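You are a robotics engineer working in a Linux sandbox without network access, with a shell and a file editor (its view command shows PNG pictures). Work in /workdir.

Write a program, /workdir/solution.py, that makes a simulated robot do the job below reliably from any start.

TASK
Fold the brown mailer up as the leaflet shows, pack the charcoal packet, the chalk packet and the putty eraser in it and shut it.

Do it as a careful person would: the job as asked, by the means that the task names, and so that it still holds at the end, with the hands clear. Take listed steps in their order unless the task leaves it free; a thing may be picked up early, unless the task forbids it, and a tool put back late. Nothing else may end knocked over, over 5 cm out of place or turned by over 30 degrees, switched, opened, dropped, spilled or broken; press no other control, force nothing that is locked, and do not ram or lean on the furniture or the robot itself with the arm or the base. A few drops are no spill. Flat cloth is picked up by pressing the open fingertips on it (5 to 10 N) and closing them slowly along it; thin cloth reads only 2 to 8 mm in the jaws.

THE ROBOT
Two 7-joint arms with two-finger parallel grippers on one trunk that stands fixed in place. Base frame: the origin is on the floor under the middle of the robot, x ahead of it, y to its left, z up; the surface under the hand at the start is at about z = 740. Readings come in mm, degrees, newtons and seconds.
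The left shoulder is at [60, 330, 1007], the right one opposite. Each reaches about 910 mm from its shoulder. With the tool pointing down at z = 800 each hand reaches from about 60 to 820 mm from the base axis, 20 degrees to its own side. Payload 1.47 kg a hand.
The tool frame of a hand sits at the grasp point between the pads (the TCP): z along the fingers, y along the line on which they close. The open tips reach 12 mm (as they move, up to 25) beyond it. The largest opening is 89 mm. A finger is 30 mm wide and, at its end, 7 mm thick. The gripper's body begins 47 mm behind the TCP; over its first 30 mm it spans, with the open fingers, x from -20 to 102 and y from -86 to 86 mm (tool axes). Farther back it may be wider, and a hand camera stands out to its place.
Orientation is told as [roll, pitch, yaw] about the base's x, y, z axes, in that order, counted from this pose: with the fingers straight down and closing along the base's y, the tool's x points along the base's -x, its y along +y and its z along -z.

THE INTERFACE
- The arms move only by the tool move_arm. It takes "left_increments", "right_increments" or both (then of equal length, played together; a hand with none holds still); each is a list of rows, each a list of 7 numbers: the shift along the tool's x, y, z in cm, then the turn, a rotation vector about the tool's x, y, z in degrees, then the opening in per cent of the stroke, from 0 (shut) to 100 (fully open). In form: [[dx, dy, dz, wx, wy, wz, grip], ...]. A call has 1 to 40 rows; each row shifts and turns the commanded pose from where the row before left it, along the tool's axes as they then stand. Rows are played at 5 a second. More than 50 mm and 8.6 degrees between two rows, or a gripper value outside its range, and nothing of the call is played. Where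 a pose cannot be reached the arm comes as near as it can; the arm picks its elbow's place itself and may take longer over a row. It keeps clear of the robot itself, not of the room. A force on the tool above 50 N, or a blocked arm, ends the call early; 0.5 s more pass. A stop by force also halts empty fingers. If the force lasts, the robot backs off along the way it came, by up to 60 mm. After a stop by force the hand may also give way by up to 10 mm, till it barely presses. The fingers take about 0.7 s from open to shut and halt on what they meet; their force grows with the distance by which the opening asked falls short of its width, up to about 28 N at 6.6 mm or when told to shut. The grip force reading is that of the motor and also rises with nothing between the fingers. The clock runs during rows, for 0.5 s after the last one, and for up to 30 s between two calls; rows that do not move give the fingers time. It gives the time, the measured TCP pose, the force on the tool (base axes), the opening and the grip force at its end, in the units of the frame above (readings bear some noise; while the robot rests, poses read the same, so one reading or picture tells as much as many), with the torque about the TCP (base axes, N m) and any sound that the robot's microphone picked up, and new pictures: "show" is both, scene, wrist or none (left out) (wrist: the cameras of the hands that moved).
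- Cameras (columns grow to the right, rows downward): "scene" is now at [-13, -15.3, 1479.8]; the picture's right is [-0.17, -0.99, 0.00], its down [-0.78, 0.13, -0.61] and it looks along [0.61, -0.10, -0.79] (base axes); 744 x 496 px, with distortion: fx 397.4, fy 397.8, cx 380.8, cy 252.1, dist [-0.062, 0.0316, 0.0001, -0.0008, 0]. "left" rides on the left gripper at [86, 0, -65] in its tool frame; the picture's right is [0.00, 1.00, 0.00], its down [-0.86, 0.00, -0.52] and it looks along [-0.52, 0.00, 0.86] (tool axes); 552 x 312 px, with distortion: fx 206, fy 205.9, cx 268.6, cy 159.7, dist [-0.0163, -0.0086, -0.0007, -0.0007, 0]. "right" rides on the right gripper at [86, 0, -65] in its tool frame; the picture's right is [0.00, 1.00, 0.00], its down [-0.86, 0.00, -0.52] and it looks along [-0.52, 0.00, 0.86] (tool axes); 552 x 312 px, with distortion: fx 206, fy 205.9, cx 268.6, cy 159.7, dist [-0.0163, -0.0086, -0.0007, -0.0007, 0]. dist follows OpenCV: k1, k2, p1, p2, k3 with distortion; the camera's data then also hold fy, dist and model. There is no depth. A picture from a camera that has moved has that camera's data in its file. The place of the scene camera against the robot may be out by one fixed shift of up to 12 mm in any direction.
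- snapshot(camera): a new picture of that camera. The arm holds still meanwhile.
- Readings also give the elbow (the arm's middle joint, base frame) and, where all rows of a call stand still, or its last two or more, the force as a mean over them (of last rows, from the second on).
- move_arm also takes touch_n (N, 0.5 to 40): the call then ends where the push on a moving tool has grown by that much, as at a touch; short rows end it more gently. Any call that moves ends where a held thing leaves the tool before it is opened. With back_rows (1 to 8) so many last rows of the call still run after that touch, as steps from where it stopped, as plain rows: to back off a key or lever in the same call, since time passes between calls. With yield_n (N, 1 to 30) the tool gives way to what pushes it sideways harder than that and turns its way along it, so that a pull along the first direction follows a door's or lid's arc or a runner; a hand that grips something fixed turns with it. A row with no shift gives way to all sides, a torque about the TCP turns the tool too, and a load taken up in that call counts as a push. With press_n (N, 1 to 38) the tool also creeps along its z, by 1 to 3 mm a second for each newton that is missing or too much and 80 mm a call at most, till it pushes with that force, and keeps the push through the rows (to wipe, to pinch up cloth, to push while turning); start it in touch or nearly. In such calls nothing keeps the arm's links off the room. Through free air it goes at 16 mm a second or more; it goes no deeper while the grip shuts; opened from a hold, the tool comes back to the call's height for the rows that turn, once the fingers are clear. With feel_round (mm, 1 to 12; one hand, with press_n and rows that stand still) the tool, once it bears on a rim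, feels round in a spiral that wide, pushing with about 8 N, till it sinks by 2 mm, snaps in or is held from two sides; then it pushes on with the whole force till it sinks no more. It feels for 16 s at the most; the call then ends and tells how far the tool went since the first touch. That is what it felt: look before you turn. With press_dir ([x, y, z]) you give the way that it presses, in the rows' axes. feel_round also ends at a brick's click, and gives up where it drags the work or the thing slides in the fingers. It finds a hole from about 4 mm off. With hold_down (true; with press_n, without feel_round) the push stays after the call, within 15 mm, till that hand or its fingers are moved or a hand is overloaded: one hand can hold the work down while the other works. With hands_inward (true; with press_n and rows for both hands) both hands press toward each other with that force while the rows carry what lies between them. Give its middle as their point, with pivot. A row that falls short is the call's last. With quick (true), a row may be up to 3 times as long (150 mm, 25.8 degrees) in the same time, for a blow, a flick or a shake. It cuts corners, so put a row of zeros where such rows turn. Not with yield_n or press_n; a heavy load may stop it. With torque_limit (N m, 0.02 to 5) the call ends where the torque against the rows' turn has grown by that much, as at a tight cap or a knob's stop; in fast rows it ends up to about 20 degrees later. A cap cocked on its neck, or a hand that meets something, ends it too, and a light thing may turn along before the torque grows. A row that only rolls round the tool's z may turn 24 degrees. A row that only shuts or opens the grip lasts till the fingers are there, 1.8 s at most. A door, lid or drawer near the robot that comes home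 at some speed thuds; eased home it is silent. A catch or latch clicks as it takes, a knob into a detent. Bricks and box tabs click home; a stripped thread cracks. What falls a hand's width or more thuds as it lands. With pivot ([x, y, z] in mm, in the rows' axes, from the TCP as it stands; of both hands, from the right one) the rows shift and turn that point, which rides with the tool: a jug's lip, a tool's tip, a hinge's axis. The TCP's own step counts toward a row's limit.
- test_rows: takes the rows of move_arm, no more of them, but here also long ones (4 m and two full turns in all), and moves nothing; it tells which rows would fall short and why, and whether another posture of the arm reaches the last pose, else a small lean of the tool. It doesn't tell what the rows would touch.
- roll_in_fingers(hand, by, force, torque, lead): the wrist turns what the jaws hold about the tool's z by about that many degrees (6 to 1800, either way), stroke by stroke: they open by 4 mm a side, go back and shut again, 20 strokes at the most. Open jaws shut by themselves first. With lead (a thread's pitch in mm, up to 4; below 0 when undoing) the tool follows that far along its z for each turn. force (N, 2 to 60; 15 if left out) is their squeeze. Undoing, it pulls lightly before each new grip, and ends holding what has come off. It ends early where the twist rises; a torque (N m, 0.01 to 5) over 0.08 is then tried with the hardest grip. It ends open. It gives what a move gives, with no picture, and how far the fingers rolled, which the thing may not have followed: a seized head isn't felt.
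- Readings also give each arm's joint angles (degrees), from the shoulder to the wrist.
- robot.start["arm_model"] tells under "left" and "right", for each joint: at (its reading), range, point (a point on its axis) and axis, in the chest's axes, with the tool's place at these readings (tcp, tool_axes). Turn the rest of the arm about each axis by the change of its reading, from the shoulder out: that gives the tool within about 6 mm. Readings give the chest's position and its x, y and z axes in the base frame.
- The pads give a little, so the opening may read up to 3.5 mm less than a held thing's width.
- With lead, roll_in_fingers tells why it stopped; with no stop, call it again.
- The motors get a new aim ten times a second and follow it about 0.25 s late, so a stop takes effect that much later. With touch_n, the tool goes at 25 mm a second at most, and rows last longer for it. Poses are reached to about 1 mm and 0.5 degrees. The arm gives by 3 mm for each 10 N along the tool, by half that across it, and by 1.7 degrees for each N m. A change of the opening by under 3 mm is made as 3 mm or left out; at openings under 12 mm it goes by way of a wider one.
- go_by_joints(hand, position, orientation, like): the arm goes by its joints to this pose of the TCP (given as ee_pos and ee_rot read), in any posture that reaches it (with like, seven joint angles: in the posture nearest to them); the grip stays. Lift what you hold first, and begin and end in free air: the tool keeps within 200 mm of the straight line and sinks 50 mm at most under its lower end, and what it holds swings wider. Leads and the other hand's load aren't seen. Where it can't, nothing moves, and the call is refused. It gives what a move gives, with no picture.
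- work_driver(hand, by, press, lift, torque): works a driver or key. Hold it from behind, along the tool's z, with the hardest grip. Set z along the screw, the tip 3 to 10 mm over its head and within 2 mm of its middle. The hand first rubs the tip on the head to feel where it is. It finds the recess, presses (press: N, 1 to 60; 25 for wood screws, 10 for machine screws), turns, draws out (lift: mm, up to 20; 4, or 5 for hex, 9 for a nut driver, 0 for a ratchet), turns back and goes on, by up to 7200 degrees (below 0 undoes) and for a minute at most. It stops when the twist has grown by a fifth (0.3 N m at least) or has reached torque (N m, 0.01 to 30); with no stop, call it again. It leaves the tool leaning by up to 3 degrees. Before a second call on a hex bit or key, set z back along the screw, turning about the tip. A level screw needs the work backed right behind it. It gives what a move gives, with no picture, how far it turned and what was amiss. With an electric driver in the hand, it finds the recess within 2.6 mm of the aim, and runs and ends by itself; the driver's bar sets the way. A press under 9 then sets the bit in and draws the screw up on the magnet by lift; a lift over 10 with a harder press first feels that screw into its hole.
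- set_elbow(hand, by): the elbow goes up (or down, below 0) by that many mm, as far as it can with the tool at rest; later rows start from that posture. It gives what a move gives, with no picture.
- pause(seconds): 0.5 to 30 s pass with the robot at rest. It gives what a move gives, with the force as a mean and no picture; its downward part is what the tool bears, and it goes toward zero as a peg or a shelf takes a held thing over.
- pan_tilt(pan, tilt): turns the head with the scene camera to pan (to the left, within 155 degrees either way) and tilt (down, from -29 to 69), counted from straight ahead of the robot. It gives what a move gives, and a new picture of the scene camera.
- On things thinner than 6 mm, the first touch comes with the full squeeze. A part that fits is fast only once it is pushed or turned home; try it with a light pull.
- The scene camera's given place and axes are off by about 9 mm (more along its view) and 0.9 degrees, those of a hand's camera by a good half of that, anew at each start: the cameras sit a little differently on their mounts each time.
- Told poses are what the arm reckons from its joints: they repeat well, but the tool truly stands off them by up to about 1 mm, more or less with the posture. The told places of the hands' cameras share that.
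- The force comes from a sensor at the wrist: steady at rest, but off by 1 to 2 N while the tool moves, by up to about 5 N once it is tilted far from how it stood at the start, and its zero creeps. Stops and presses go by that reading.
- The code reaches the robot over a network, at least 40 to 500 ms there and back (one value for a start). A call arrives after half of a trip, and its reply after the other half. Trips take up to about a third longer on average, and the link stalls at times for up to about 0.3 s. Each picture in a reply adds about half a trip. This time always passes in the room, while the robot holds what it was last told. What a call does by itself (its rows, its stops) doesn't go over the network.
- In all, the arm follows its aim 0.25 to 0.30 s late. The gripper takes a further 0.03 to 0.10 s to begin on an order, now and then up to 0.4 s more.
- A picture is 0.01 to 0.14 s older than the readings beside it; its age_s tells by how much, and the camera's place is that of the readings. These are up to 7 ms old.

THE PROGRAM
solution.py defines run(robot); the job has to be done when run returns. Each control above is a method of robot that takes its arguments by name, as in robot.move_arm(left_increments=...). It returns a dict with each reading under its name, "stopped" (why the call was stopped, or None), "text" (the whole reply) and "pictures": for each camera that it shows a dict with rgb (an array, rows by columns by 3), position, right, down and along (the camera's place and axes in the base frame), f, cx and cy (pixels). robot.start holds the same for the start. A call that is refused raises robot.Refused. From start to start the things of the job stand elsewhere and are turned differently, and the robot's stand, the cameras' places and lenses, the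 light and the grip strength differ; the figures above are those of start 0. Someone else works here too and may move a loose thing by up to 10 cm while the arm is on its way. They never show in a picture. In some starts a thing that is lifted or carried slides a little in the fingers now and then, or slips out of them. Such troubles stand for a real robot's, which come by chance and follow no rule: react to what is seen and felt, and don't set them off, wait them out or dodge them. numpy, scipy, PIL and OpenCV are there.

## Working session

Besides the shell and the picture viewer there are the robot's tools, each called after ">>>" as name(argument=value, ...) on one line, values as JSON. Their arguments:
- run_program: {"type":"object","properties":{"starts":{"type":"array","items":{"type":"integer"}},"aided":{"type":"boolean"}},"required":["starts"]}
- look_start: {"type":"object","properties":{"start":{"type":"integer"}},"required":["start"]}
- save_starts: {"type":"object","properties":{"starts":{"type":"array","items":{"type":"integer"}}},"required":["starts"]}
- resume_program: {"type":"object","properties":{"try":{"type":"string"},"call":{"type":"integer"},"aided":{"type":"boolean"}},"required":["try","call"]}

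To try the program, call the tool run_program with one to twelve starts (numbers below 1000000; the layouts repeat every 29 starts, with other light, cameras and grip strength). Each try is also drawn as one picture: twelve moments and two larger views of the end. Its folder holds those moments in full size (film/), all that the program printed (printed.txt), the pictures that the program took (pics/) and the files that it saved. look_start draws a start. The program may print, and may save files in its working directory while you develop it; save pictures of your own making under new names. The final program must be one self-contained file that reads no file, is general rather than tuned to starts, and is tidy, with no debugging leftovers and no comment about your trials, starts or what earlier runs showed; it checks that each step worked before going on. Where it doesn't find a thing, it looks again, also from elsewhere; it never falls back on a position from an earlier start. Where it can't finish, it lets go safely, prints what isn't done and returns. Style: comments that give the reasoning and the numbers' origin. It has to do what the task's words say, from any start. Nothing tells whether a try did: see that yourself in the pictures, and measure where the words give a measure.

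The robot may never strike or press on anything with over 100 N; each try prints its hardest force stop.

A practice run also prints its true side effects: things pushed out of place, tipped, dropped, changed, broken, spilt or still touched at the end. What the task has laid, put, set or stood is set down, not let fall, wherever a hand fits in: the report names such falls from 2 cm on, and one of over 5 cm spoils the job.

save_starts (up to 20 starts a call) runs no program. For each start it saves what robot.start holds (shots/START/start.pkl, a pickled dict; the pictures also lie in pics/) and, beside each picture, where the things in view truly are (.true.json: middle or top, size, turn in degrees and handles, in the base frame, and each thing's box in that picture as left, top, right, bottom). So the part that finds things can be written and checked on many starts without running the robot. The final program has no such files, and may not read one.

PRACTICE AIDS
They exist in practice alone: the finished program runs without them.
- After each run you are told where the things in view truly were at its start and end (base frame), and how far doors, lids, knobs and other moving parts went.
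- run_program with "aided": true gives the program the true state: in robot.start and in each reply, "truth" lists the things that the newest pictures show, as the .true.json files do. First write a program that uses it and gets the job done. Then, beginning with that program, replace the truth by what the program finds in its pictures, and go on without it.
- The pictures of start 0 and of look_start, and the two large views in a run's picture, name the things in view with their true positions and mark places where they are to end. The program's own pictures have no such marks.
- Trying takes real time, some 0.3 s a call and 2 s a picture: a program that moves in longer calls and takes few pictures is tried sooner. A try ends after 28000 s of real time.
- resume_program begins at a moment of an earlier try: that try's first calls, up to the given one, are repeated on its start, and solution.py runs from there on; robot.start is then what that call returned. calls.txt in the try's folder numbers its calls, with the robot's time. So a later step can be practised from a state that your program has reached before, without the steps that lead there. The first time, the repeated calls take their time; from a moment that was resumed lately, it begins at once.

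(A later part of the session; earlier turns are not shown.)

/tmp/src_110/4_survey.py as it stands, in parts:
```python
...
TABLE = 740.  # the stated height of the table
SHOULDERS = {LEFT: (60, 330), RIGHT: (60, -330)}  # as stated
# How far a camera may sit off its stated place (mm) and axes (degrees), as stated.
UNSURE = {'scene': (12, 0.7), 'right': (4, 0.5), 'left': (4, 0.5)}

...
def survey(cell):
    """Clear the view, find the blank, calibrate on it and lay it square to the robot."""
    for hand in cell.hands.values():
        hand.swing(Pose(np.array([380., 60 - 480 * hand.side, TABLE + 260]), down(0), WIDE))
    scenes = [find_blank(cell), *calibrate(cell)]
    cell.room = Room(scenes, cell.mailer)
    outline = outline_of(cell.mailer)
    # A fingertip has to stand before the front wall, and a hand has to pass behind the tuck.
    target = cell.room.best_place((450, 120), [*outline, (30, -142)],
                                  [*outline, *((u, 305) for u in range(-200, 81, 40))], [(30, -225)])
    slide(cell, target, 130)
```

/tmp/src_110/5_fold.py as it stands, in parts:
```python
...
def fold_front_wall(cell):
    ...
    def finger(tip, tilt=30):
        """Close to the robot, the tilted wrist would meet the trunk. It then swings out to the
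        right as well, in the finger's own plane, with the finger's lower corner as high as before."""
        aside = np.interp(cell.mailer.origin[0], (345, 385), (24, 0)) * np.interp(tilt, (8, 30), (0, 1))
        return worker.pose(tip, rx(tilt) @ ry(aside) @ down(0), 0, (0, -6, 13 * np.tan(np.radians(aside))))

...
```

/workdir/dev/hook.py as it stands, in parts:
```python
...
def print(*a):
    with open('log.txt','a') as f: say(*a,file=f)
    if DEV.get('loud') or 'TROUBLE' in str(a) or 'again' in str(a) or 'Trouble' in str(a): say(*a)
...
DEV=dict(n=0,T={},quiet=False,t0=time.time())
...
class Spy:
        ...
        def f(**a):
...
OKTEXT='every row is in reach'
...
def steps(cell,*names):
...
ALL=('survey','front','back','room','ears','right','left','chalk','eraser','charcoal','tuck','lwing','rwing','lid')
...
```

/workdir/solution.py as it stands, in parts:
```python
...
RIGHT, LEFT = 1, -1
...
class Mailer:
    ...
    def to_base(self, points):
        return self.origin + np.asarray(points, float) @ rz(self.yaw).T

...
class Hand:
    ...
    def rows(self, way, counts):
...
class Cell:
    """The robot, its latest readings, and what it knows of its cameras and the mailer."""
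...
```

>>> resume_program(try="110_start3089", call=68, aided=true)

```text
start 3089: the program ran to its end; ended at 126 s after 181 calls; force stops 0; side effects: mailer back is still touched; picture: runs/113_start3089/film.png
truly, at the start (base frame, mm): brown mailer middle [439.0, 296.0, 741.0], turned -55.0 degrees; charcoal packet middle [581.0, -252.0, 757.0], turned -157.0 degrees; brown mailer inside top [442.0, 299.0, 743.0], turned -55.0 degrees; chalk packet middle [552.0, -171.0, 757.0], turned -161.0 degrees; putty eraser middle [525.0, -94.0, 757.0], turned -164.0 degrees; goods board middle [553.0, -175.0, 750.0], turned -161.0 degrees; brown mailer front wall middle [367.0, 246.0, 741.0], turned to 0.0 degrees (shut 90.0, open 0.0); brown mailer left front ear middle [303.0, 338.0, 741.0], turned to -0.0 degrees (shut 90.0, open 0.0); brown mailer right inner wall middle [560.0, 126.0, 741.0], turned to 0.0 degrees (shut 90.0, open 0.0); brown mailer right front ear middle [434.0, 154.0, 741.0], turned to -0.0 degrees (shut 90.0, open 0.0); brown mailer left outer wall middle [364.0, 402.0, 741.0], turned to -0.0 degrees (shut 90.0, open 0.0); brown mailer right outer wall middle [514.0, 191.0, 741.0], turned to -0.0 degrees (shut 90.0, open 0.0); brown mailer back wall middle [511.0, 348.0, 741.0], turned to -0.0 degrees (shut 90.0, open 0.0); brown mailer right wall top middle [537.0, 158.0, 741.0], turned to 0.0 degrees (shut 90.0, open 0.0); brown mailer left wall top middle [340.0, 435.0, 741.0], turned to 0.0 degrees (shut 90.0, open 0.0); brown mailer left back ear middle [444.0, 438.0, 741.0], turned to 0.0 degrees (shut 90.0, open 0.0)
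truly, at the end (base frame, mm): brown mailer middle [442.0, 202.0, 742.0], turned -94.0 degrees; brown mailer inside top [446.0, 201.0, 743.0], turned -94.0 degrees; putty eraser middle [525.0, -94.0, 757.0], turned -164.0 degrees; brown mailer back wall middle [530.0, 195.0, 741.0], turned to 0.0 degrees (shut 90.0, open 0.0); brown mailer lid middle [616.0, 189.0, 741.0], turned to 0.0 degrees (shut 90.0, open 0.0); brown mailer right back ear middle [520.0, 83.0, 742.0], turned to 0.1 degrees (shut 90.0, open 0.0); brown mailer left back ear middle [537.0, 308.0, 742.0], turned to 0.1 degrees (shut 90.0, open 0.0); brown mailer front wall middle [357.0, 208.0, 753.0], turned to 18.1 degrees (shut 90.0, open 0.0); brown mailer right lid wing middle [607.0, 80.0, 742.0], turned to 0.1 degrees (shut 90.0, open 0.0); brown mailer right outer wall middle [433.0, 72.0, 742.0], turned to 0.5 degrees (shut 90.0, open 0.0); brown mailer left lid wing middle [623.0, 297.0, 742.0], turned to 0.0 degrees (shut 90.0, open 0.0); brown mailer right front ear middle [349.0, 95.0, 752.0], turned to 0.0 degrees (shut 90.0, open 0.0); brown mailer left outer wall middle [452.0, 331.0, 742.0], turned to 0.6 degrees (shut 90.0, open 0.0); brown mailer tuck flap middle [699.0, 183.0, 742.0], turned to -0.0 degrees (shut 90.0, open 0.0); brown mailer right wall top middle [430.0, 32.0, 742.0], turned to 0.1 degrees (shut 90.0, open 0.0); brown mailer left front ear middle [366.0, 320.0, 752.0], turned to 0.0 degrees (shut 90.0, open 0.0)
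truly, parts that move: brown mailer front wall turns from 90 (shut) to 0 (open) degrees: 0 at the start, 0 to 18.1 on the way, 18.1 at the end; brown mailer left front ear turns from 90 (shut) to 0 (open) degrees: -0 at the start, -0 to -0 on the way, 0 at the end; brown mailer right inner wall turns from 90 (shut) to 0 (open) degrees: 0 at the start, 0 to 0 on the way, 0 at the end; brown mailer right front ear turns from 90 (shut) to 0 (open) degrees: -0 at the start, -0 to -0 on the way, 0 at the end; brown mailer left outer wall turns from 90 (shut) to 0 (open) degrees: -0 at the start, -0 to 0.6 on the way, 0.6 at the end; brown mailer right outer wall turns from 90 (shut) to 0 (open) degrees: -0 at the start, -0 to 0.5 on the way, 0.5 at the end; brown mailer back wall turns from 90 (shut) to 0 (open) degrees: -0 at the start, -0 to -0 on the way, 0 at the end; brown mailer right wall top turns from 90 (shut) to 0 (open) degrees: 0 at the start, 0 to 0.1 on the way, 0.1 at the end
442 -95 aside 0: y<=190 d216 ['the other arm'] | aside 12: y<=250 d180 ['the other arm'] | aside 24: y<=300 d160 ['the other arm']
442 -85 aside 0: y<=240 d213 ['the other arm'] | aside 12: y<=310 d175 ['the other arm'] | aside 24: y<=320 d171 every row is in reach
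400 -95 aside 0: y<=180 d196 ['the other arm'] | aside 12: y<=230 d158 ['the other arm'] | aside 24: y<=260 d139 ['the other arm']
400 -82 aside 0: y<=250 d186 ['the other arm'] | aside 12: y<=290 d158 ['the other arm'] | aside 24: y<=320 d141 every row is in reach
345 -85 aside 0: y<=160 d228 ['the robot'] | aside 12: y<=230 d162 ['the other arm'] | aside 24: y<=240 d153 ['the other arm']
```

```bash
cd /workdir && python - <<'E'
def edit(p,*pairs):
    s=open(p).read()
    for a,b in pairs:
        assert s.count(a)==1,(s.count(a),a); s=s.replace(a,b)
    open(p,'w').write(s)
edit('src/5_fold.py',('''        """Close to the robot, the tilted wrist would meet the trunk. It then swings out to the
        right as well, in the finger's own plane, with the finger's lower corner as high as before."""
        aside = np.interp(cell.mailer.origin[0], (345, 385), (24, 0)) * np.interp(tilt, (8, 30), (0, 1))
''','''        """Close to the robot, the tilted wrist would meet the trunk, or, within about 215 mm of it,
        the left shoulder. It then swings out to the right as well, in the finger's own plane,
        with the finger's lower corner as high as before."""
        from_shoulder = np.linalg.norm(cell.mailer.to_base((*FRONT_WRIST, 0))[:2] - SHOULDERS[LEFT])
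        aside = max(np.interp(cell.mailer.origin[0], (345, 385), (24, 0)),
                    np.interp(from_shoulder, (195, 250), (24, 0))) * np.interp(tilt, (8, 30), (0, 1))
'''))
edit('src/4_survey.py',('''for u in range(-200, 81, 40))], [(30, -225)])''','''for u in range(-200, 81, 40))], [FRONT_WRIST])'''),
('''SHOULDERS = {LEFT: (60, 330), RIGHT: (60, -330)}  # as stated
''','''SHOULDERS = {LEFT: (60, 330), RIGHT: (60, -330)}  # as stated
FRONT_WRIST = (30, -225)  # (u, v) of the right wrist while a finger is under the front wall
'''))
E
awk 'length>115' src/*.py
cat >> dev/hook.py <<'E'
_move=Cell.move
def move(self,ways,*a,**k):
    if DEV.get('probe') and self.room and k.get('exact',True) and 'press_n' not in k and any(np.linalg.norm(w[-1].position-h.aim.position)>3 or len(w)>6 for h,w in ways.items()):
        for d in ((-13,10,0),(-13,-10,0),(13,10,0)):
            W={h:[p._replace(position=p.position+d) for p in w][:40] for h,w in ways.items()}
            try: t=self.robot.r.test_rows(**{f'{h.name}_increments':h.rows(w,[1]*len(w)) for h,w in W.items()})['text']
            except self.robot.Refused: continue
            if 'short by' in t or 'out of reach' in t or OKTEXT not in t:
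                print(f"[{DEV['n']}] MARGIN {d[:2]}",' < '.join(f'{f.name}:{f.lineno}' for f in traceback.extract_stack()[-3:-6:-1]),t[:200].replace('\n',' '))
    return _move(self,ways,*a,**k)
Cell.move=move
E
./b.sh <<'E'
def run(robot):
    DEV['aided']=True; DEV['probe']=True; DEV['quiet']=False
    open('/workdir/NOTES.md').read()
    steps(Cell(Spy(robot)),*ALL)
E
```

```text
(no output)
```

>>> run_program(starts=[3089,3273,3109,2111,3236,2182,1353,2225,2141], aided=true)

```text
start 3089: the program ran to its end; ended at 1010 s after 965 calls; force stops 0; side effects: none; picture: runs/114_start3089/film.png
truly, at the start (base frame, mm): brown mailer middle [439.0, 296.0, 741.0], turned -55.0 degrees; charcoal packet middle [581.0, -252.0, 757.0], turned -157.0 degrees; brown mailer inside top [442.0, 299.0, 743.0], turned -55.0 degrees; chalk packet middle [552.0, -171.0, 757.0], turned -161.0 degrees; putty eraser middle [525.0, -94.0, 757.0], turned -164.0 degrees; goods board middle [553.0, -175.0, 750.0], turned -161.0 degrees; brown mailer front wall middle [367.0, 246.0, 741.0], turned to 0.0 degrees (shut 90.0, open 0.0); brown mailer left front ear middle [303.0, 338.0, 741.0], turned to -0.0 degrees (shut 90.0, open 0.0); brown mailer right inner wall middle [560.0, 126.0, 741.0], turned to 0.0 degrees (shut 90.0, open 0.0); brown mailer right front ear middle [434.0, 154.0, 741.0], turned to -0.0 degrees (shut 90.0, open 0.0); brown mailer left outer wall middle [364.0, 402.0, 741.0], turned to -0.0 degrees (shut 90.0, open 0.0); brown mailer right outer wall middle [514.0, 191.0, 741.0], turned to -0.0 degrees (shut 90.0, open 0.0); brown mailer back wall middle [511.0, 348.0, 741.0], turned to -0.0 degrees (shut 90.0, open 0.0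); brown mailer right wall top middle [537.0, 158.0, 741.0], turned to 0.0 degrees (shut 90.0, open 0.0); brown mailer left wall top middle [340.0, 435.0, 741.0], turned to 0.0 degrees (shut 90.0, open 0.0); brown mailer left back ear middle [444.0, 438.0, 741.0], turned to 0.0 degrees (shut 90.0, open 0.0)
truly, at the end (base frame, mm): brown mailer right wall top middle [430.0, 120.0, 815.0], turned to 88.0 degrees (shut 90.0, open 0.0); brown mailer left wall top middle [432.0, 300.0, 814.0], turned to 92.9 degrees (shut 90.0, open 0.0); brown mailer right outer wall middle [430.0, 116.0, 778.0], turned to 89.6 degrees (shut 90.0, open 0.0); brown mailer right lid wing middle [432.0, 131.0, 786.0], turned to 95.7 degrees (shut 90.0, open 0.0); brown mailer left outer wall middle [432.0, 304.0, 778.0], turned to 89.6 degrees (shut 90.0, open 0.0); brown mailer left inner wall middle [432.0, 296.0, 779.0], turned to 86.5 degrees (shut 90.0, open 0.0); brown mailer lid middle [431.0, 210.0, 813.0], turned to 91.1 degrees (shut 90.0, open 0.0); goods board middle [554.0, -175.0, 750.0], turned -161.0 degrees; brown mailer front wall middle [379.0, 211.0, 778.0], turned to 89.3 degrees (shut 90.0, open 0.0)
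truly, parts that move: brown mailer front wall turns from 90 (shut) to 0 (open) degrees: 0 at the start, 0 to 133.2 on the way, 89.3 at the end; brown mailer left front ear turns from 90 (shut) to 0 (open) degrees: -0 at the start, -0 to 138.5 on the way, 89.5 at the end; brown mailer right inner wall turns from 90 (shut) to 0 (open) degrees: 0 at the start, 0 to 108.9 on the way, 91.4 at the end; brown mailer right front ear turns from 90 (shut) to 0 (open) degrees: -0 at the start, -0 to 148.2 on the way, 89.5 at the end; brown mailer left outer wall turns from 90 (shut) to 0 (open) degrees: -0 at the start, -0 to 90.3 on the way, 89.6 at the end; brown mailer right outer wall turns from 90 (shut) to 0 (open) degrees: -0 at the start, -0.1 to 90.3 on the way, 89.6 at the end; brown mailer back wall turns from 90 (shut) to 0 (open) degrees: -0 at the start, -0 to 91.1 on the way, 91 at the end; brown mailer right wall top turns from 90 (shut) to 0 (open) degrees: 0 at the start, -0.3 to 98.7 on the way, 88 at the end
ALL DONE

start 3273: the program ran to its end; ended at 1172 s after 992 calls; force stops 0; side effects: none; picture: runs/114_start3273/film.png
truly, at the start (base frame, mm): brown mailer middle [437.0, 282.0, 741.0], turned -56.0 degrees; charcoal packet middle [633.0, -225.0, 757.0], turned -134.0 degrees; brown mailer inside top [440.0, 284.0, 743.0], turned -56.0 degrees; chalk packet middle [575.0, -161.0, 757.0], turned -138.0 degrees; putty eraser middle [520.0, -100.0, 757.0], turned -141.0 degrees; brown mailer front wall middle [364.0, 233.0, 741.0], turned to -0.0 degrees (shut 90.0, open 0.0); goods board middle [578.0, -164.0, 750.0], turned -138.0 degrees; brown mailer right front ear middle [427.0, 140.0, 741.0], turned to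 -0.0 degrees (shut 90.0, open 0.0); brown mailer right outer wall middle [509.0, 173.0, 741.0], turned to -0.0 degrees (shut 90.0, open 0.0); brown mailer left front ear middle [302.0, 328.0, 741.0], turned to -0.0 degrees (shut 90.0, open 0.0); brown mailer back wall middle [510.0, 330.0, 741.0], turned to -0.0 degrees (shut 90.0, open 0.0); brown mailer right wall top middle [531.0, 140.0, 741.0], turned to 0.0 degrees (shut 90.0, open 0.0); brown mailer left outer wall middle [365.0, 390.0, 741.0], turned to -0.0 degrees (shut 90.0, open 0.0); brown mailer right back ear middle [571.0, 236.0, 741.0], turned to 0.0 degrees (shut 90.0, open 0.0); brown mailer right inner wall middle [552.0, 108.0, 741.0], turned to 0.0 degrees (shut 90.0, open 0.0); brown mailer left back ear middle [446.0, 423.0, 741.0], turned to 0.0 degrees (shut 90.0, open 0.0)
truly, at the end (base frame, mm): brown mailer right wall top middle [429.0, 113.0, 815.0], turned to 88.4 degrees (shut 90.0, open 0.0); brown mailer left wall top middle [436.0, 293.0, 814.0], turned to 92.2 degrees (shut 90.0, open 0.0); brown mailer right outer wall middle [429.0, 109.0, 778.0], turned to 89.6 degrees (shut 90.0, open 0.0); brown mailer right lid wing middle [432.0, 124.0, 786.0], turned to 97.8 degrees (shut 90.0, open 0.0); brown mailer left outer wall middle [436.0, 296.0, 778.0], turned to 89.6 degrees (shut 90.0, open 0.0); brown mailer left inner wall middle [436.0, 289.0, 779.0], turned to 87.3 degrees (shut 90.0, open 0.0); brown mailer lid middle [433.0, 203.0, 812.0], turned to 91.5 degrees (shut 90.0, open 0.0); goods board middle [578.0, -164.0, 750.0], turned -138.0 degrees; brown mailer front wall middle [381.0, 205.0, 778.0], turned to 89.3 degrees (shut 90.0, open 0.0); brown mailer back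 wall middle [483.0, 201.0, 778.0], turned to 91.0 degrees (shut 90.0, open 0.0)
truly, parts that move: brown mailer front wall turns from 90 (shut) to 0 (open) degrees: -0 at the start, -0 to 133.6 on the way, 89.3 at the end; brown mailer right front ear turns from 90 (shut) to 0 (open) degrees: -0 at the start, -0 to 150.7 on the way, 89.5 at the end; brown mailer right outer wall turns from 90 (shut) to 0 (open) degrees: -0 at the start, -0 to 90.3 on the way, 89.6 at the end; brown mailer left front ear turns from 90 (shut) to 0 (open) degrees: -0 at the start, -0 to 140.3 on the way, 89.5 at the end; brown mailer back wall turns from 90 (shut) to 0 (open) degrees: -0 at the start, -0 to 91.1 on the way, 91 at the end; brown mailer right wall top turns from 90 (shut) to 0 (open) degrees: 0 at the start, -0.3 to 99.2 on the way, 88.4 at the end; brown mailer left outer wall turns from 90 (shut) to 0 (open) degrees: -0 at the start, -0 to 90.2 on the way, 89.6 at the end; brown mailer right back ear turns from 90 (shut) to 0 (open) degrees: 0 at the start, -1.4 to 135.9 on the way, 89.5 at the end
The chalk packet: it has moved. Trying again.
ALL DONE

start 3109: the program ran to its end; ended at 1251 s after 1025 calls; force stops 0; side effects: none; picture: runs/114_start3109/film.png
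truly, at the start (base frame, mm): brown mailer middle [393.0, 208.0, 741.0], turned -116.0 degrees; charcoal packet middle [521.0, -223.0, 757.0], turned -178.0 degrees; brown mailer inside top [396.0, 206.0, 743.0], turned -116.0 degrees; chalk packet middle [523.0, -137.0, 757.0], turned 178.0 degrees; putty eraser middle [525.0, -55.0, 757.0], turned 175.0 degrees; goods board middle [523.0, -141.0, 750.0], turned 179.0 degrees; brown mailer back wall middle [472.0, 168.0, 741.0], turned to -0.0 degrees (shut 90.0, open 0.0); brown mailer right back ear middle [420.0, 68.0, 741.0], turned to 0.0 degrees (shut 90.0, open 0.0); brown mailer front wall middle [314.0, 247.0, 741.0], turned to -0.0 degrees (shut 90.0, open 0.0); brown mailer left back ear middle [520.0, 270.0, 741.0], turned to 0.0 degrees (shut 90.0, open 0.0); brown mailer right outer wall middle [335.0, 91.0, 741.0], turned to -0.0 degrees (shut 90.0, open 0.0); brown mailer right lid wing middle [500.0, 33.0, 741.0], turned to 0.0 degrees (shut 90.0, open 0.0); brown mailer left outer wall middle [450.0, 324.0, 741.0], turned to -0.0 degrees (shut 90.0, open 0.0); brown mailer lid middle [549.0, 130.0, 741.0], turned to -0.0 degrees (shut 90.0, open 0.0); brown mailer right front ear middle [265.0, 145.0, 741.0], turned to -0.0 degrees (shut 90.0, open 0.0); brown mailer left front ear middle [365.0, 347.0, 741.0], turned to -0.0 degrees (shut 90.0, open 0.0)
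truly, at the end (base frame, mm): brown mailer right wall top middle [429.0, 153.0, 815.0], turned to 88.1 degrees (shut 90.0, open 0.0); brown mailer left wall top middle [431.0, 333.0, 814.0], turned to 92.5 degrees (shut 90.0, open 0.0); brown mailer right outer wall middle [429.0, 150.0, 778.0], turned to 89.6 degrees (shut 90.0, open 0.0); brown mailer right lid wing middle [431.0, 165.0, 786.0], turned to 97.5 degrees (shut 90.0, open 0.0); brown mailer left outer wall middle [431.0, 337.0, 778.0], turned to 89.6 degrees (shut 90.0, open 0.0); brown mailer left inner wall middle [431.0, 329.0, 779.0], turned to 86.9 degrees (shut 90.0, open 0.0); brown mailer lid middle [430.0, 243.0, 812.0], turned to 91.5 degrees (shut 90.0, open 0.0); goods board middle [523.0, -141.0, 750.0], turned 179.0 degrees; brown mailer front wall middle [378.0, 244.0, 778.0], turned to 89.3 degrees (shut 90.0, open 0.0)
truly, parts that move: brown mailer back wall turns from 90 (shut) to 0 (open) degrees: -0 at the start, -0 to 91.1 on the way, 91 at the end; brown mailer right back ear turns from 90 (shut) to 0 (open) degrees: 0 at the start, -1.4 to 139.6 on the way, 89.5 at the end; brown mailer front wall turns from 90 (shut) to 0 (open) degrees: -0 at the start, -0 to 133.1 on the way, 89.3 at the end; brown mailer left back ear turns from 90 (shut) to 0 (open) degrees: 0 at the start, 0 to 138 on the way, 89.5 at the end; brown mailer right outer wall turns from 90 (shut) to 0 (open) degrees: -0 at the start, -0 to 90.3 on the way, 89.6 at the end; brown mailer right lid wing turns from 90 (shut) to 0 (open) degrees: 0 at the start, 0 to 163.2 on the way, 97.5 at the end; brown mailer left outer wall turns from 90 (shut) to 0 (open) degrees: -0 at the start, -0 to 90.3 on the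 way, 89.6 at the end; brown mailer lid turns from 90 (shut) to 0 (open) degrees: -0 at the start, -2.6 to 91.5 on the way, 91.5 at the end
The chalk packet: it has slipped out of the fingers. Trying again.
The putty eraser: it has moved. Trying again.
ALL DONE

start 2111: the program ran to its end; ended at 1000 s after 960 calls; force stops 0; side effects: none; picture: runs/114_start2111/film.png
truly, at the start (base frame, mm): brown mailer middle [370.0, 294.0, 741.0], turned -114.0 degrees; charcoal packet middle [389.0, -241.0, 757.0], turned -175.0 degrees; brown mailer inside top [374.0, 292.0, 743.0], turned -114.0 degrees; chalk packet middle [386.0, -155.0, 757.0], turned -178.0 degrees; putty eraser middle [383.0, -73.0, 757.0], turned 179.0 degrees; goods board middle [386.0, -159.0, 750.0], turned -178.0 degrees; brown mailer back wall middle [450.0, 258.0, 741.0], turned to -0.0 degrees (shut 90.0, open 0.0); brown mailer right back ear middle [403.0, 156.0, 741.0], turned to 0.0 degrees (shut 90.0, open 0.0); brown mailer right lid wing middle [484.0, 124.0, 741.0], turned to 0.0 degrees (shut 90.0, open 0.0); brown mailer right outer wall middle [317.0, 176.0, 741.0], turned to -0.0 degrees (shut 90.0, open 0.0); brown mailer front wall middle [290.0, 330.0, 741.0], turned to -0.0 degrees (shut 90.0, open 0.0); brown mailer lid middle [529.0, 223.0, 741.0], turned to -0.0 degrees (shut 90.0, open 0.0); brown mailer right wall top middle [300.0, 139.0, 741.0], turned to 0.0 degrees (shut 90.0, open 0.0); brown mailer right front ear middle [245.0, 227.0, 741.0], turned to -0.0 degrees (shut 90.0, open 0.0); brown mailer left back ear middle [495.0, 361.0, 741.0], turned to 0.0 degrees (shut 90.0, open 0.0); brown mailer left outer wall middle [423.0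, 413.0, 741.0], turned to -0.0 degrees (shut 90.0, open 0.0)
truly, at the end (base frame, mm): brown mailer right wall top middle [429.0, 147.0, 815.0], turned to 88.4 degrees (shut 90.0, open 0.0); brown mailer left wall top middle [426.0, 327.0, 814.0], turned to 91.7 degrees (shut 90.0, open 0.0); brown mailer right outer wall middle [429.0, 144.0, 778.0], turned to 89.6 degrees (shut 90.0, open 0.0); brown mailer right lid wing middle [431.0, 157.0, 786.0], turned to 93.3 degrees (shut 90.0, open 0.0); brown mailer left outer wall middle [426.0, 331.0, 778.0], turned to 89.6 degrees (shut 90.0, open 0.0); goods board middle [386.0, -159.0, 750.0], turned -178.0 degrees; brown mailer left inner wall middle [426.0, 324.0, 779.0], turned to 87.7 degrees (shut 90.0, open 0.0); brown mailer lid middle [428.0, 237.0, 812.0], turned to 91.5 degrees (shut 90.0, open 0.0); brown mailer front wall middle [375.0, 236.0, 778.0], turned to 89.3 degrees (shut 90.0, open 0.0); brown mailer back wall middle [478.0, 238.0, 778.0], turned to 91.0 degrees (shut 90.0, open 0.0)
truly, parts that move: brown mailer back wall turns from 90 (shut) to 0 (open) degrees: -0 at the start, -0 to 91.1 on the way, 91 at the end; brown mailer right back ear turns from 90 (shut) to 0 (open) degrees: 0 at the start, -4.2 to 137.5 on the way, 89.4 at the end; brown mailer right lid wing turns from 90 (shut) to 0 (open) degrees: 0 at the start, 0 to 156.7 on the way, 93.3 at the end; brown mailer right outer wall turns from 90 (shut) to 0 (open) degrees: -0 at the start, -0 to 90.3 on the way, 89.6 at the end; brown mailer front wall turns from 90 (shut) to 0 (open) degrees: -0 at the start, -0 to 133.7 on the way, 89.3 at the end; brown mailer lid turns from 90 (shut) to 0 (open) degrees: -0 at the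 start, -3.2 to 91.5 on the way, 91.5 at the end; brown mailer right wall top turns from 90 (shut) to 0 (open) degrees: 0 at the start, -0.3 to 99.2 on the way, 88.4 at the end; brown mailer right front ear turns from 90 (shut) to 0 (open) degrees: -0 at the start, -0 to 145.4 on the way, 89.5 at the end
ALL DONE

start 3236: the program ran to its end; ended at 1186 s after 996 calls; force stops 0; side effects: none; picture: runs/114_start3236/film.png
truly, at the start (base frame, mm): brown mailer middle [324.0, 181.0, 741.0], turned -110.0 degrees; charcoal packet middle [397.0, -120.0, 757.0], turned 45.0 degrees; brown mailer inside top [328.0, 180.0, 743.0], turned -110.0 degrees; chalk packet middle [455.0, -184.0, 757.0], turned 42.0 degrees; putty eraser middle [509.0, -245.0, 757.0], turned 39.0 degrees; brown mailer back wall middle [407.0, 151.0, 741.0], turned to -0.0 degrees (shut 90.0, open 0.0); brown mailer lid middle [488.0, 121.0, 741.0], turned to -0.0 degrees (shut 90.0, open 0.0); brown mailer left back ear middle [445.0, 257.0, 741.0], turned to 0.0 degrees (shut 90.0, open 0.0); goods board middle [452.0, -181.0, 750.0], turned 42.0 degrees; brown mailer left lid wing middle [525.0, 223.0, 741.0], turned to 0.0 degrees (shut 90.0, open 0.0); brown mailer right back ear middle [366.0, 46.0, 741.0], turned to 0.0 degrees (shut 90.0, open 0.0); brown mailer right lid wing middle [449.0, 19.0, 741.0], turned to 0.0 degrees (shut 90.0, open 0.0); brown mailer tuck flap middle [565.0, 92.0, 741.0], turned to -0.0 degrees (shut 90.0, open 0.0); brown mailer left outer wall middle [369.0, 303.0, 741.0], turned to -0.0 degrees (shut 90.0, open 0.0); brown mailer right outer wall middle [279.0, 59.0, 741.0], turned to -0.0 degrees (shut 90.0, open 0.0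); brown mailer left wall top middle [383.0, 341.0, 741.0], turned to 0.0 degrees (shut 90.0, open 0.0)
truly, at the end (base frame, mm): brown mailer right wall top middle [426.0, 137.0, 815.0], turned to 89.4 degrees (shut 90.0, open 0.0); brown mailer left wall top middle [417.0, 317.0, 814.0], turned to 92.1 degrees (shut 90.0, open 0.0); brown mailer right outer wall middle [426.0, 133.0, 778.0], turned to 89.6 degrees (shut 90.0, open 0.0); brown mailer right lid wing middle [428.0, 148.0, 786.0], turned to 95.7 degrees (shut 90.0, open 0.0); brown mailer left outer wall middle [417.0, 320.0, 778.0], turned to 89.6 degrees (shut 90.0, open 0.0); brown mailer left inner wall middle [417.0, 313.0, 779.0], turned to 87.3 degrees (shut 90.0, open 0.0); goods board middle [451.0, -182.0, 750.0], turned 42.0 degrees; brown mailer lid middle [422.0, 227.0, 812.0], turned to 91.5 degrees (shut 90.0, open 0.0); brown mailer front wall middle [370.0, 224.0, 778.0], turned to 89.3 degrees (shut 90.0, open 0.0)
truly, parts that move: brown mailer back wall turns from 90 (shut) to 0 (open) degrees: -0 at the start, -0 to 91.1 on the way, 91 at the end; brown mailer lid turns from 90 (shut) to 0 (open) degrees: -0 at the start, -2.6 to 91.5 on the way, 91.5 at the end; brown mailer left back ear turns from 90 (shut) to 0 (open) degrees: 0 at the start, -1 to 138.3 on the way, 89.5 at the end; brown mailer left lid wing turns from 90 (shut) to 0 (open) degrees: 0 at the start, -6 to 158.5 on the way, 94.1 at the end; brown mailer right back ear turns from 90 (shut) to 0 (open) degrees: 0 at the start, -4.4 to 138 on the way, 89.4 at the end; brown mailer right lid wing turns from 90 (shut) to 0 (open) degrees: 0 at the start, 0 to 160.4 on the way, 95.7 at the end; brown mailer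 tuck flap turns from 90 (shut) to 0 (open) degrees: -0 at the start, -0 to 131.4 on the way, 88.1 at the end; brown mailer left outer wall turns from 90 (shut) to 0 (open) degrees: -0 at the start, -0 to 90.3 on the way, 89.6 at the end
[306] TROUBLE it has slipped out of the fingers @ move:703 < move:1987 < go:565 < carry:1205 < fold_side_wall:1216 < fold_left_end:1295 r[90.   2.5 94.2]F[-0.2 -0.1  0.1] l[279.5   1.   43.4]F[-0.  -0.7  0.4] B89 F88 Ro90 Rt92 Ri88 d[4.2 3.7] -1.4
Trouble with the left end: it has slipped out of the fingers.
ALL DONE

start 2182: the program ran to its end; ended at 964 s after 954 calls; force stops 0; side effects: none; picture: runs/114_start2182/film.png
truly, at the start (base frame, mm): brown mailer middle [299.0, 194.0, 741.0], turned -82.0 degrees; charcoal packet middle [462.0, -105.0, 757.0], turned 15.0 degrees; brown mailer inside top [303.0, 195.0, 743.0], turned -82.0 degrees; chalk packet middle [480.0, -189.0, 757.0], turned 12.0 degrees; putty eraser middle [497.0, -269.0, 757.0], turned 9.0 degrees; brown mailer back wall middle [386.0, 207.0, 741.0], turned to -0.0 degrees (shut 90.0, open 0.0); brown mailer lid middle [472.0, 219.0, 741.0], turned to -0.0 degrees (shut 90.0, open 0.0); brown mailer right back ear middle [401.0, 95.0, 741.0], turned to 0.0 degrees (shut 90.0, open 0.0); brown mailer right lid wing middle [486.0, 111.0, 741.0], turned to 0.0 degrees (shut 90.0, open 0.0); goods board middle [479.0, -185.0, 750.0], turned 12.0 degrees; brown mailer tuck flap middle [554.0, 231.0, 741.0], turned to -0.0 degrees (shut 90.0, open 0.0); brown mailer right outer wall middle [317.0, 65.0, 741.0], turned to -0.0 degrees (shut 90.0, open 0.0); brown mailer left lid wing middle [455.0, 326.0, 741.0], turned to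 0.0 degrees (shut 90.0, open 0.0); brown mailer left back ear middle [369.0, 318.0, 741.0], turned to 0.0 degrees (shut 90.0, open 0.0); brown mailer right wall top middle [323.0, 26.0, 741.0], turned to 0.0 degrees (shut 90.0, open 0.0); brown mailer right inner wall middle [329.0, -13.0, 741.0], turned to 0.0 degrees (shut 90.0, open 0.0)
truly, at the end (base frame, mm): brown mailer right wall top middle [412.0, 119.0, 815.0], turned to 87.8 degrees (shut 90.0, open 0.0); brown mailer left wall top middle [404.0, 299.0, 814.0], turned to 92.1 degrees (shut 90.0, open 0.0); brown mailer right outer wall middle [413.0, 116.0, 778.0], turned to 89.6 degrees (shut 90.0, open 0.0); brown mailer right lid wing middle [414.0, 129.0, 786.0], turned to 93.0 degrees (shut 90.0, open 0.0); brown mailer left outer wall middle [404.0, 303.0, 778.0], turned to 89.6 degrees (shut 90.0, open 0.0); brown mailer left inner wall middle [404.0, 296.0, 779.0], turned to 87.3 degrees (shut 90.0, open 0.0); goods board middle [479.0, -185.0, 750.0], turned 12.0 degrees; brown mailer lid middle [408.0, 209.0, 813.0], turned to 91.2 degrees (shut 90.0, open 0.0); brown mailer front wall middle [356.0, 207.0, 778.0], turned to 89.3 degrees (shut 90.0, open 0.0); brown mailer back wall middle [459.0, 212.0, 778.0], turned to 91.0 degrees (shut 90.0, open 0.0)
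truly, parts that move: brown mailer back wall turns from 90 (shut) to 0 (open) degrees: -0 at the start, -0 to 91.1 on the way, 91 at the end; brown mailer lid turns from 90 (shut) to 0 (open) degrees: -0 at the start, -2.9 to 91.5 on the way, 91.2 at the end; brown mailer right back ear turns from 90 (shut) to 0 (open) degrees: 0 at the start, -4.5 to 137.8 on the way, 89.4 at the end; brown mailer right lid wing turns from 90 (shut) to 0 (open) degrees: 0 at the start, 0 to 156.1 on the way, 93 at the end; brown mailer tuck flap turns from 90 (shut) to 0 (open) degrees: -0 at the start, -0 to 132.1 on the way, 88.5 at the end; brown mailer right outer wall turns from 90 (shut) to 0 (open) degrees: -0 at the start, -0 to 90.3 on the way, 89.6 at the end; brown mailer left lid wing turns from 90 (shut) to 0 (open) degrees: 0 at the start, -7.5 to 158.8 on the way, 94.4 at the end; brown mailer left back ear turns from 90 (shut) to 0 (open) degrees: 0 at the start, -1.2 to 136.5 on the way, 89.5 at the end
ALL DONE

start 1353: the program ran to its end; ended at 984 s after 962 calls; force stops 0; side effects: none; picture: runs/114_start1353/film.png
truly, at the start (base frame, mm): brown mailer middle [357.0, 189.0, 741.0], turned -72.0 degrees; charcoal packet middle [483.0, -201.0, 757.0], turned 7.0 degrees; brown mailer inside top [361.0, 190.0, 743.0], turned -72.0 degrees; chalk packet middle [488.0, -287.0, 757.0], turned 3.0 degrees; putty eraser middle [493.0, -369.0, 757.0], turned 0.0 degrees; goods board middle [488.0, -283.0, 750.0], turned 3.0 degrees; brown mailer right outer wall middle [397.0, 65.0, 741.0], turned to -0.0 degrees (shut 90.0, open 0.0); brown mailer right front ear middle [309.0, 55.0, 741.0], turned to -0.0 degrees (shut 90.0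, open 0.0); brown mailer front wall middle [274.0, 162.0, 741.0], turned to -0.0 degrees (shut 90.0, open 0.0); brown mailer right back ear middle [474.0, 108.0, 741.0], turned to 0.0 degrees (shut 90.0, open 0.0); brown mailer right wall top middle [409.0, 27.0, 741.0], turned to 0.0 degrees (shut 90.0, open 0.0); brown mailer back wall middle [441.0, 216.0, 741.0], turned to -0.0 degrees (shut 90.0, open 0.0); brown mailer right inner wall middle [421.0, -10.0, 741.0], turned to 0.0 degrees (shut 90.0, open 0.0); brown mailer right lid wing middle [556.0, 138.0, 741.0], turned to 0.0 degrees (shut 90.0, open 0.0); brown mailer lid middle [523.0, 242.0, 741.0], turned to -0.0 degrees (shut 90.0, open 0.0); brown mailer left front ear middle [241.0, 270.0, 741.0], turned to -0.0 degrees (shut 90.0, open 0.0)
truly, at the end (base frame, mm): brown mailer right wall top middle [409.0, 80.0, 815.0], turned to 88.6 degrees (shut 90.0, open 0.0); brown mailer left wall top middle [437.0, 258.0, 814.0], turned to 91.9 degrees (shut 90.0, open 0.0); brown mailer right outer wall middle [409.0, 77.0, 778.0], turned to 89.6 degrees (shut 90.0, open 0.0); brown mailer right lid wing middle [413.0, 90.0, 786.0], turned to 95.4 degrees (shut 90.0, open 0.0); brown mailer left outer wall middle [437.0, 261.0, 778.0], turned to 89.6 degrees (shut 90.0, open 0.0); brown mailer left inner wall middle [436.0, 254.0, 779.0], turned to 87.5 degrees (shut 90.0, open 0.0); brown mailer lid middle [423.0, 169.0, 812.0], turned to 91.5 degrees (shut 90.0, open 0.0); goods board middle [488.0, -283.0, 750.0], turned 3.0 degrees; brown mailer front wall middle [372.0, 177.0, 778.0], turned to 89.3 degrees (shut 90.0, open 0.0)
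truly, parts that move: brown mailer right outer wall turns from 90 (shut) to 0 (open) degrees: -0 at the start, -0 to 90.3 on the way, 89.6 at the end; brown mailer right front ear turns from 90 (shut) to 0 (open) degrees: -0 at the start, -0 to 145.9 on the way, 89.5 at the end; brown mailer front wall turns from 90 (shut) to 0 (open) degrees: -0 at the start, -0 to 134 on the way, 89.3 at the end; brown mailer right back ear turns from 90 (shut) to 0 (open) degrees: 0 at the start, -3.8 to 139.5 on the way, 89.4 at the end; brown mailer right wall top turns from 90 (shut) to 0 (open) degrees: 0 at the start, -0.3 to 97.6 on the way, 88.6 at the end; brown mailer back wall turns from 90 (shut) to 0 (open) degrees: -0 at the start, -0 to 91.1 on the way, 91 at the end; brown mailer right inner wall turns from 90 (shut) to 0 (open) degrees: 0 at the start, 0 to 109.1 on the way, 90.8 at the end; brown mailer right lid wing turns from 90 (shut) to 0 (open) degrees: 0 at the start, 0 to 159.9 on the way, 95.4 at the end
ALL DONE

start 2225: the program ran to its end; ended at 1064 s after 992 calls; force stops 0; side effects: none; picture: runs/114_start2225/film.png
truly, at the start (base frame, mm): brown mailer middle [482.0, 220.0, 741.0], turned -105.0 degrees; charcoal packet middle [572.0, -239.0, 757.0], turned 145.0 degrees; brown mailer inside top [485.0, 218.0, 743.0], turned -105.0 degrees; chalk packet middle [626.0, -171.0, 757.0], turned 142.0 degrees; putty eraser middle [676.0, -107.0, 757.0], turned 138.0 degrees; goods board middle [623.0, -174.0, 750.0], turned 142.0 degrees; brown mailer front wall middle [397.0, 243.0, 741.0], turned to -0.0 degrees (shut 90.0, open 0.0); brown mailer right front ear middle [368.0, 134.0, 741.0], turned to -0.0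 degrees (shut 90.0, open 0.0); brown mailer right inner wall middle [426.0, 18.0, 741.0], turned to 0.0 degrees (shut 90.0, open 0.0); brown mailer left front ear middle [428.0, 351.0, 741.0], turned to -0.0 degrees (shut 90.0, open 0.0); brown mailer right outer wall middle [447.0, 94.0, 741.0], turned to -0.0 degrees (shut 90.0, open 0.0); brown mailer left outer wall middle [516.0, 345.0, 741.0], turned to -0.0 degrees (shut 90.0, open 0.0); brown mailer back wall middle [567.0, 196.0, 741.0], turned to -0.0 degrees (shut 90.0, open 0.0); brown mailer right wall top middle [436.0, 56.0, 741.0], turned to 0.0 degrees (shut 90.0, open 0.0); brown mailer right back ear middle [535.0, 88.0, 741.0], turned to 0.0 degrees (shut 90.0, open 0.0); brown mailer left wall top middle [527.0, 383.0, 741.0], turned to 0.0 degrees (shut 90.0, open 0.0)
truly, at the end (base frame, mm): brown mailer right wall top middle [446.0, 90.0, 815.0], turned to 89.1 degrees (shut 90.0, open 0.0); brown mailer left wall top middle [436.0, 270.0, 814.0], turned to 92.8 degrees (shut 90.0, open 0.0); brown mailer right outer wall middle [446.0, 87.0, 778.0], turned to 89.6 degrees (shut 90.0, open 0.0); brown mailer right lid wing middle [448.0, 101.0, 786.0], turned to 94.7 degrees (shut 90.0, open 0.0); brown mailer left outer wall middle [436.0, 274.0, 778.0], turned to 89.6 degrees (shut 90.0, open 0.0); brown mailer left inner wall middle [436.0, 267.0, 779.0], turned to 86.6 degrees (shut 90.0, open 0.0); brown mailer lid middle [441.0, 180.0, 812.0], turned to 91.5 degrees (shut 90.0, open 0.0); brown mailer front wall middle [389.0, 178.0, 778.0], turned to 89.3 degrees (shut 90.0, open 0.0); brown mailer back wall middle [492.0, 183.0, 778.0], turned to 91.0 degrees (shut 90.0, open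 0.0); goods board middle [623.0, -174.0, 750.0], turned 142.0 degrees
truly, parts that move: brown mailer front wall turns from 90 (shut) to 0 (open) degrees: -0 at the start, -0 to 133.7 on the way, 89.3 at the end; brown mailer right front ear turns from 90 (shut) to 0 (open) degrees: -0 at the start, -0 to 147.6 on the way, 89.4 at the end; brown mailer right inner wall turns from 90 (shut) to 0 (open) degrees: 0 at the start, 0 to 108.8 on the way, 90.4 at the end; brown mailer left front ear turns from 90 (shut) to 0 (open) degrees: -0 at the start, -0 to 138.8 on the way, 89.5 at the end; brown mailer right outer wall turns from 90 (shut) to 0 (open) degrees: -0 at the start, -0.1 to 90.3 on the way, 89.6 at the end; brown mailer left outer wall turns from 90 (shut) to 0 (open) degrees: -0 at the start, -0 to 90.3 on the way, 89.6 at the end; brown mailer back wall turns from 90 (shut) to 0 (open) degrees: -0 at the start, -0 to 91.1 on the way, 91 at the end; brown mailer right wall top turns from 90 (shut) to 0 (open) degrees: 0 at the start, -0.3 to 99.2 on the way, 89.1 at the end
The chalk packet: it has moved. Trying again.
ALL DONE

start 2141: the program ran to its end; ended at 1417 s after 977 calls; force stops 0; side effects: none; picture: runs/114_start2141/film.png
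truly, at the start (base frame, mm): brown mailer middle [396.0, 28.0, 741.0], turned -105.0 degrees; charcoal packet middle [561.0, -385.0, 757.0], turned -158.0 degrees; brown mailer inside top [400.0, 27.0, 743.0], turned -105.0 degrees; chalk packet middle [534.0, -304.0, 757.0], turned -162.0 degrees; putty eraser middle [508.0, -226.0, 757.0], turned -165.0 degrees; brown mailer back wall middle [481.0, 6.0, 741.0], turned to -0.0 degrees (shut 90.0, open 0.0); brown mailer lid middle [565.0, -16.0, 741.0], turned to -0.0 degrees (shut 90.0, open 0.0); brown mailer right back ear middle [451.0, -103.0, 741.0], turned to 0.0 degrees (shut 90.0, open 0.0); goods board middle [535.0, -307.0, 750.0], turned -161.0 degrees; brown mailer left back ear middle [508.0, 116.0, 741.0], turned to 0.0 degrees (shut 90.0, open 0.0); brown mailer right outer wall middle [363.0, -97.0, 741.0], turned to -0.0 degrees (shut 90.0, open 0.0); brown mailer left outer wall middle [429.0, 154.0, 741.0], turned to -0.0 degrees (shut 90.0, open 0.0); brown mailer right lid wing middle [536.0, -121.0, 741.0], turned to 0.0 degrees (shut 90.0, open 0.0); brown mailer left lid wing middle [591.0, 90.0, 741.0], turned to 0.0 degrees (shut 90.0, open 0.0); brown mailer front wall middle [311.0, 51.0, 741.0], turned to -0.0 degrees (shut 90.0, open 0.0); brown mailer right wall top middle [353.0, -136.0, 741.0], turned to 0.0 degrees (shut 90.0, open 0.0)
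truly, at the end (base frame, mm): brown mailer middle [427.0, 104.0, 741.0], turned -90.0 degrees; brown mailer right wall top middle [427.0, 14.0, 815.0], turned to 90.3 degrees (shut 90.0, open 0.0); brown mailer left wall top middle [426.0, 195.0, 814.0], turned to 92.1 degrees (shut 90.0, open 0.0); brown mailer right outer wall middle [427.0, 11.0, 778.0], turned to 89.6 degrees (shut 90.0, open 0.0); brown mailer left outer wall middle [426.0, 198.0, 778.0], turned to 89.6 degrees (shut 90.0, open 0.0); brown mailer left inner wall middle [426.0, 191.0, 779.0], turned to 87.3 degrees (shut 90.0, open 0.0); brown mailer lid middle [427.0, 104.0, 812.0], turned to 91.5 degrees (shut 90.0, open 0.0); goods board middle [535.0, -307.0, 750.0], turned -161.0 degrees; brown mailer front wall middle [375.0, 104.0, 778.0], turned to 89.3 degrees (shut 90.0, open 0.0); brown mailer back wall middle [478.0, 105.0, 778.0], turned to 91.0 degrees (shut 90.0, open 0.0)
truly, parts that move: brown mailer back wall turns from 90 (shut) to 0 (open) degrees: -0 at the start, -0 to 91.1 on the way, 91 at the end; brown mailer lid turns from 90 (shut) to 0 (open) degrees: -0 at the start, -3.3 to 91.5 on the way, 91.5 at the end; brown mailer right back ear turns from 90 (shut) to 0 (open) degrees: 0 at the start, -1.2 to 136.9 on the way, 89.5 at the end; brown mailer left back ear turns from 90 (shut) to 0 (open) degrees: 0 at the start, -0.6 to 138.1 on the way, 89.5 at the end; brown mailer right outer wall turns from 90 (shut) to 0 (open) degrees: -0 at the start, -0 to 90.3 on the way, 89.6 at the end; brown mailer left outer wall turns from 90 (shut) to 0 (open) degrees: -0 at the start, -0 to 90.3 on the way, 89.6 at the end; brown mailer right lid wing turns from 90 (shut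) to 0 (open) degrees: 0 at the start, 0 to 161.2 on the way, 96.3 at the end; brown mailer left lid wing turns from 90 (shut) to 0 (open) degrees: 0 at the start, -6.9 to 160.4 on the way, 95.6 at the end
ALL DONE
```

```bash
cd /workdir; grep MARGIN runs/114_start*/log.txt | cut -c1-220 | head -80; ls src; cat b.sh
```

```text
runs/114_start2111/log.txt:[536] MARGIN (13, 10) inspect:1668 < shut_lid:1769 < wrapped:1892 right hand would fall short: row 1 (row 1: the arm is stretched; short by 10.0 mm and 0.0 degrees; no clear posture reaches the
runs/114_start3109/log.txt:[580] MARGIN (13, 10) inspect:1668 < shut_lid:1769 < wrapped:1892 right hand would fall short: row 1 (row 1: the arm is stretched; short by 7.0 mm and 0.0 degrees; no clear posture reaches the 
runs/114_start3236/log.txt:[281] MARGIN (13, 10) fold_side_wall:1230 < fold_right_end:1287 < wrapped:1892 right hand would fall short: row 4 (row 4: the arm is stretched; short by 7.0 mm and 3.0 degrees; another posture 
runs/114_start3236/log.txt:[282] MARGIN (13, 10) fold_side_wall:1231 < fold_right_end:1287 < wrapped:1892 right hand would fall short: row 1 (row 1: the arm is stretched; short by 7.0 mm and 0.0 degrees; another posture 
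runs/114_start3236/log.txt:[285] MARGIN (13, 10) fold_side_wall:1234 < fold_right_end:1287 < wrapped:1892 right hand would fall short: row 2 (row 2: the arm is stretched; short by 8.0 mm and 0.0 degrees; another posture 
0_head.py
1_mailer.py
2_vision.py
3_arms.py
4_survey.py
5_fold.py
6_pack.py
7_shut.py
8_run.py
#!/bin/bash
# ./b.sh <<E def run... E  : dev build;  ./b.sh final : final build
cd /workdir
if [ "$1" = final ]; then cat src/*.py > solution.py; else cat src/*.py dev/hook.py - > solution.py; fi
python3 -m py_compile solution.py && rm -rf __pycache__
```

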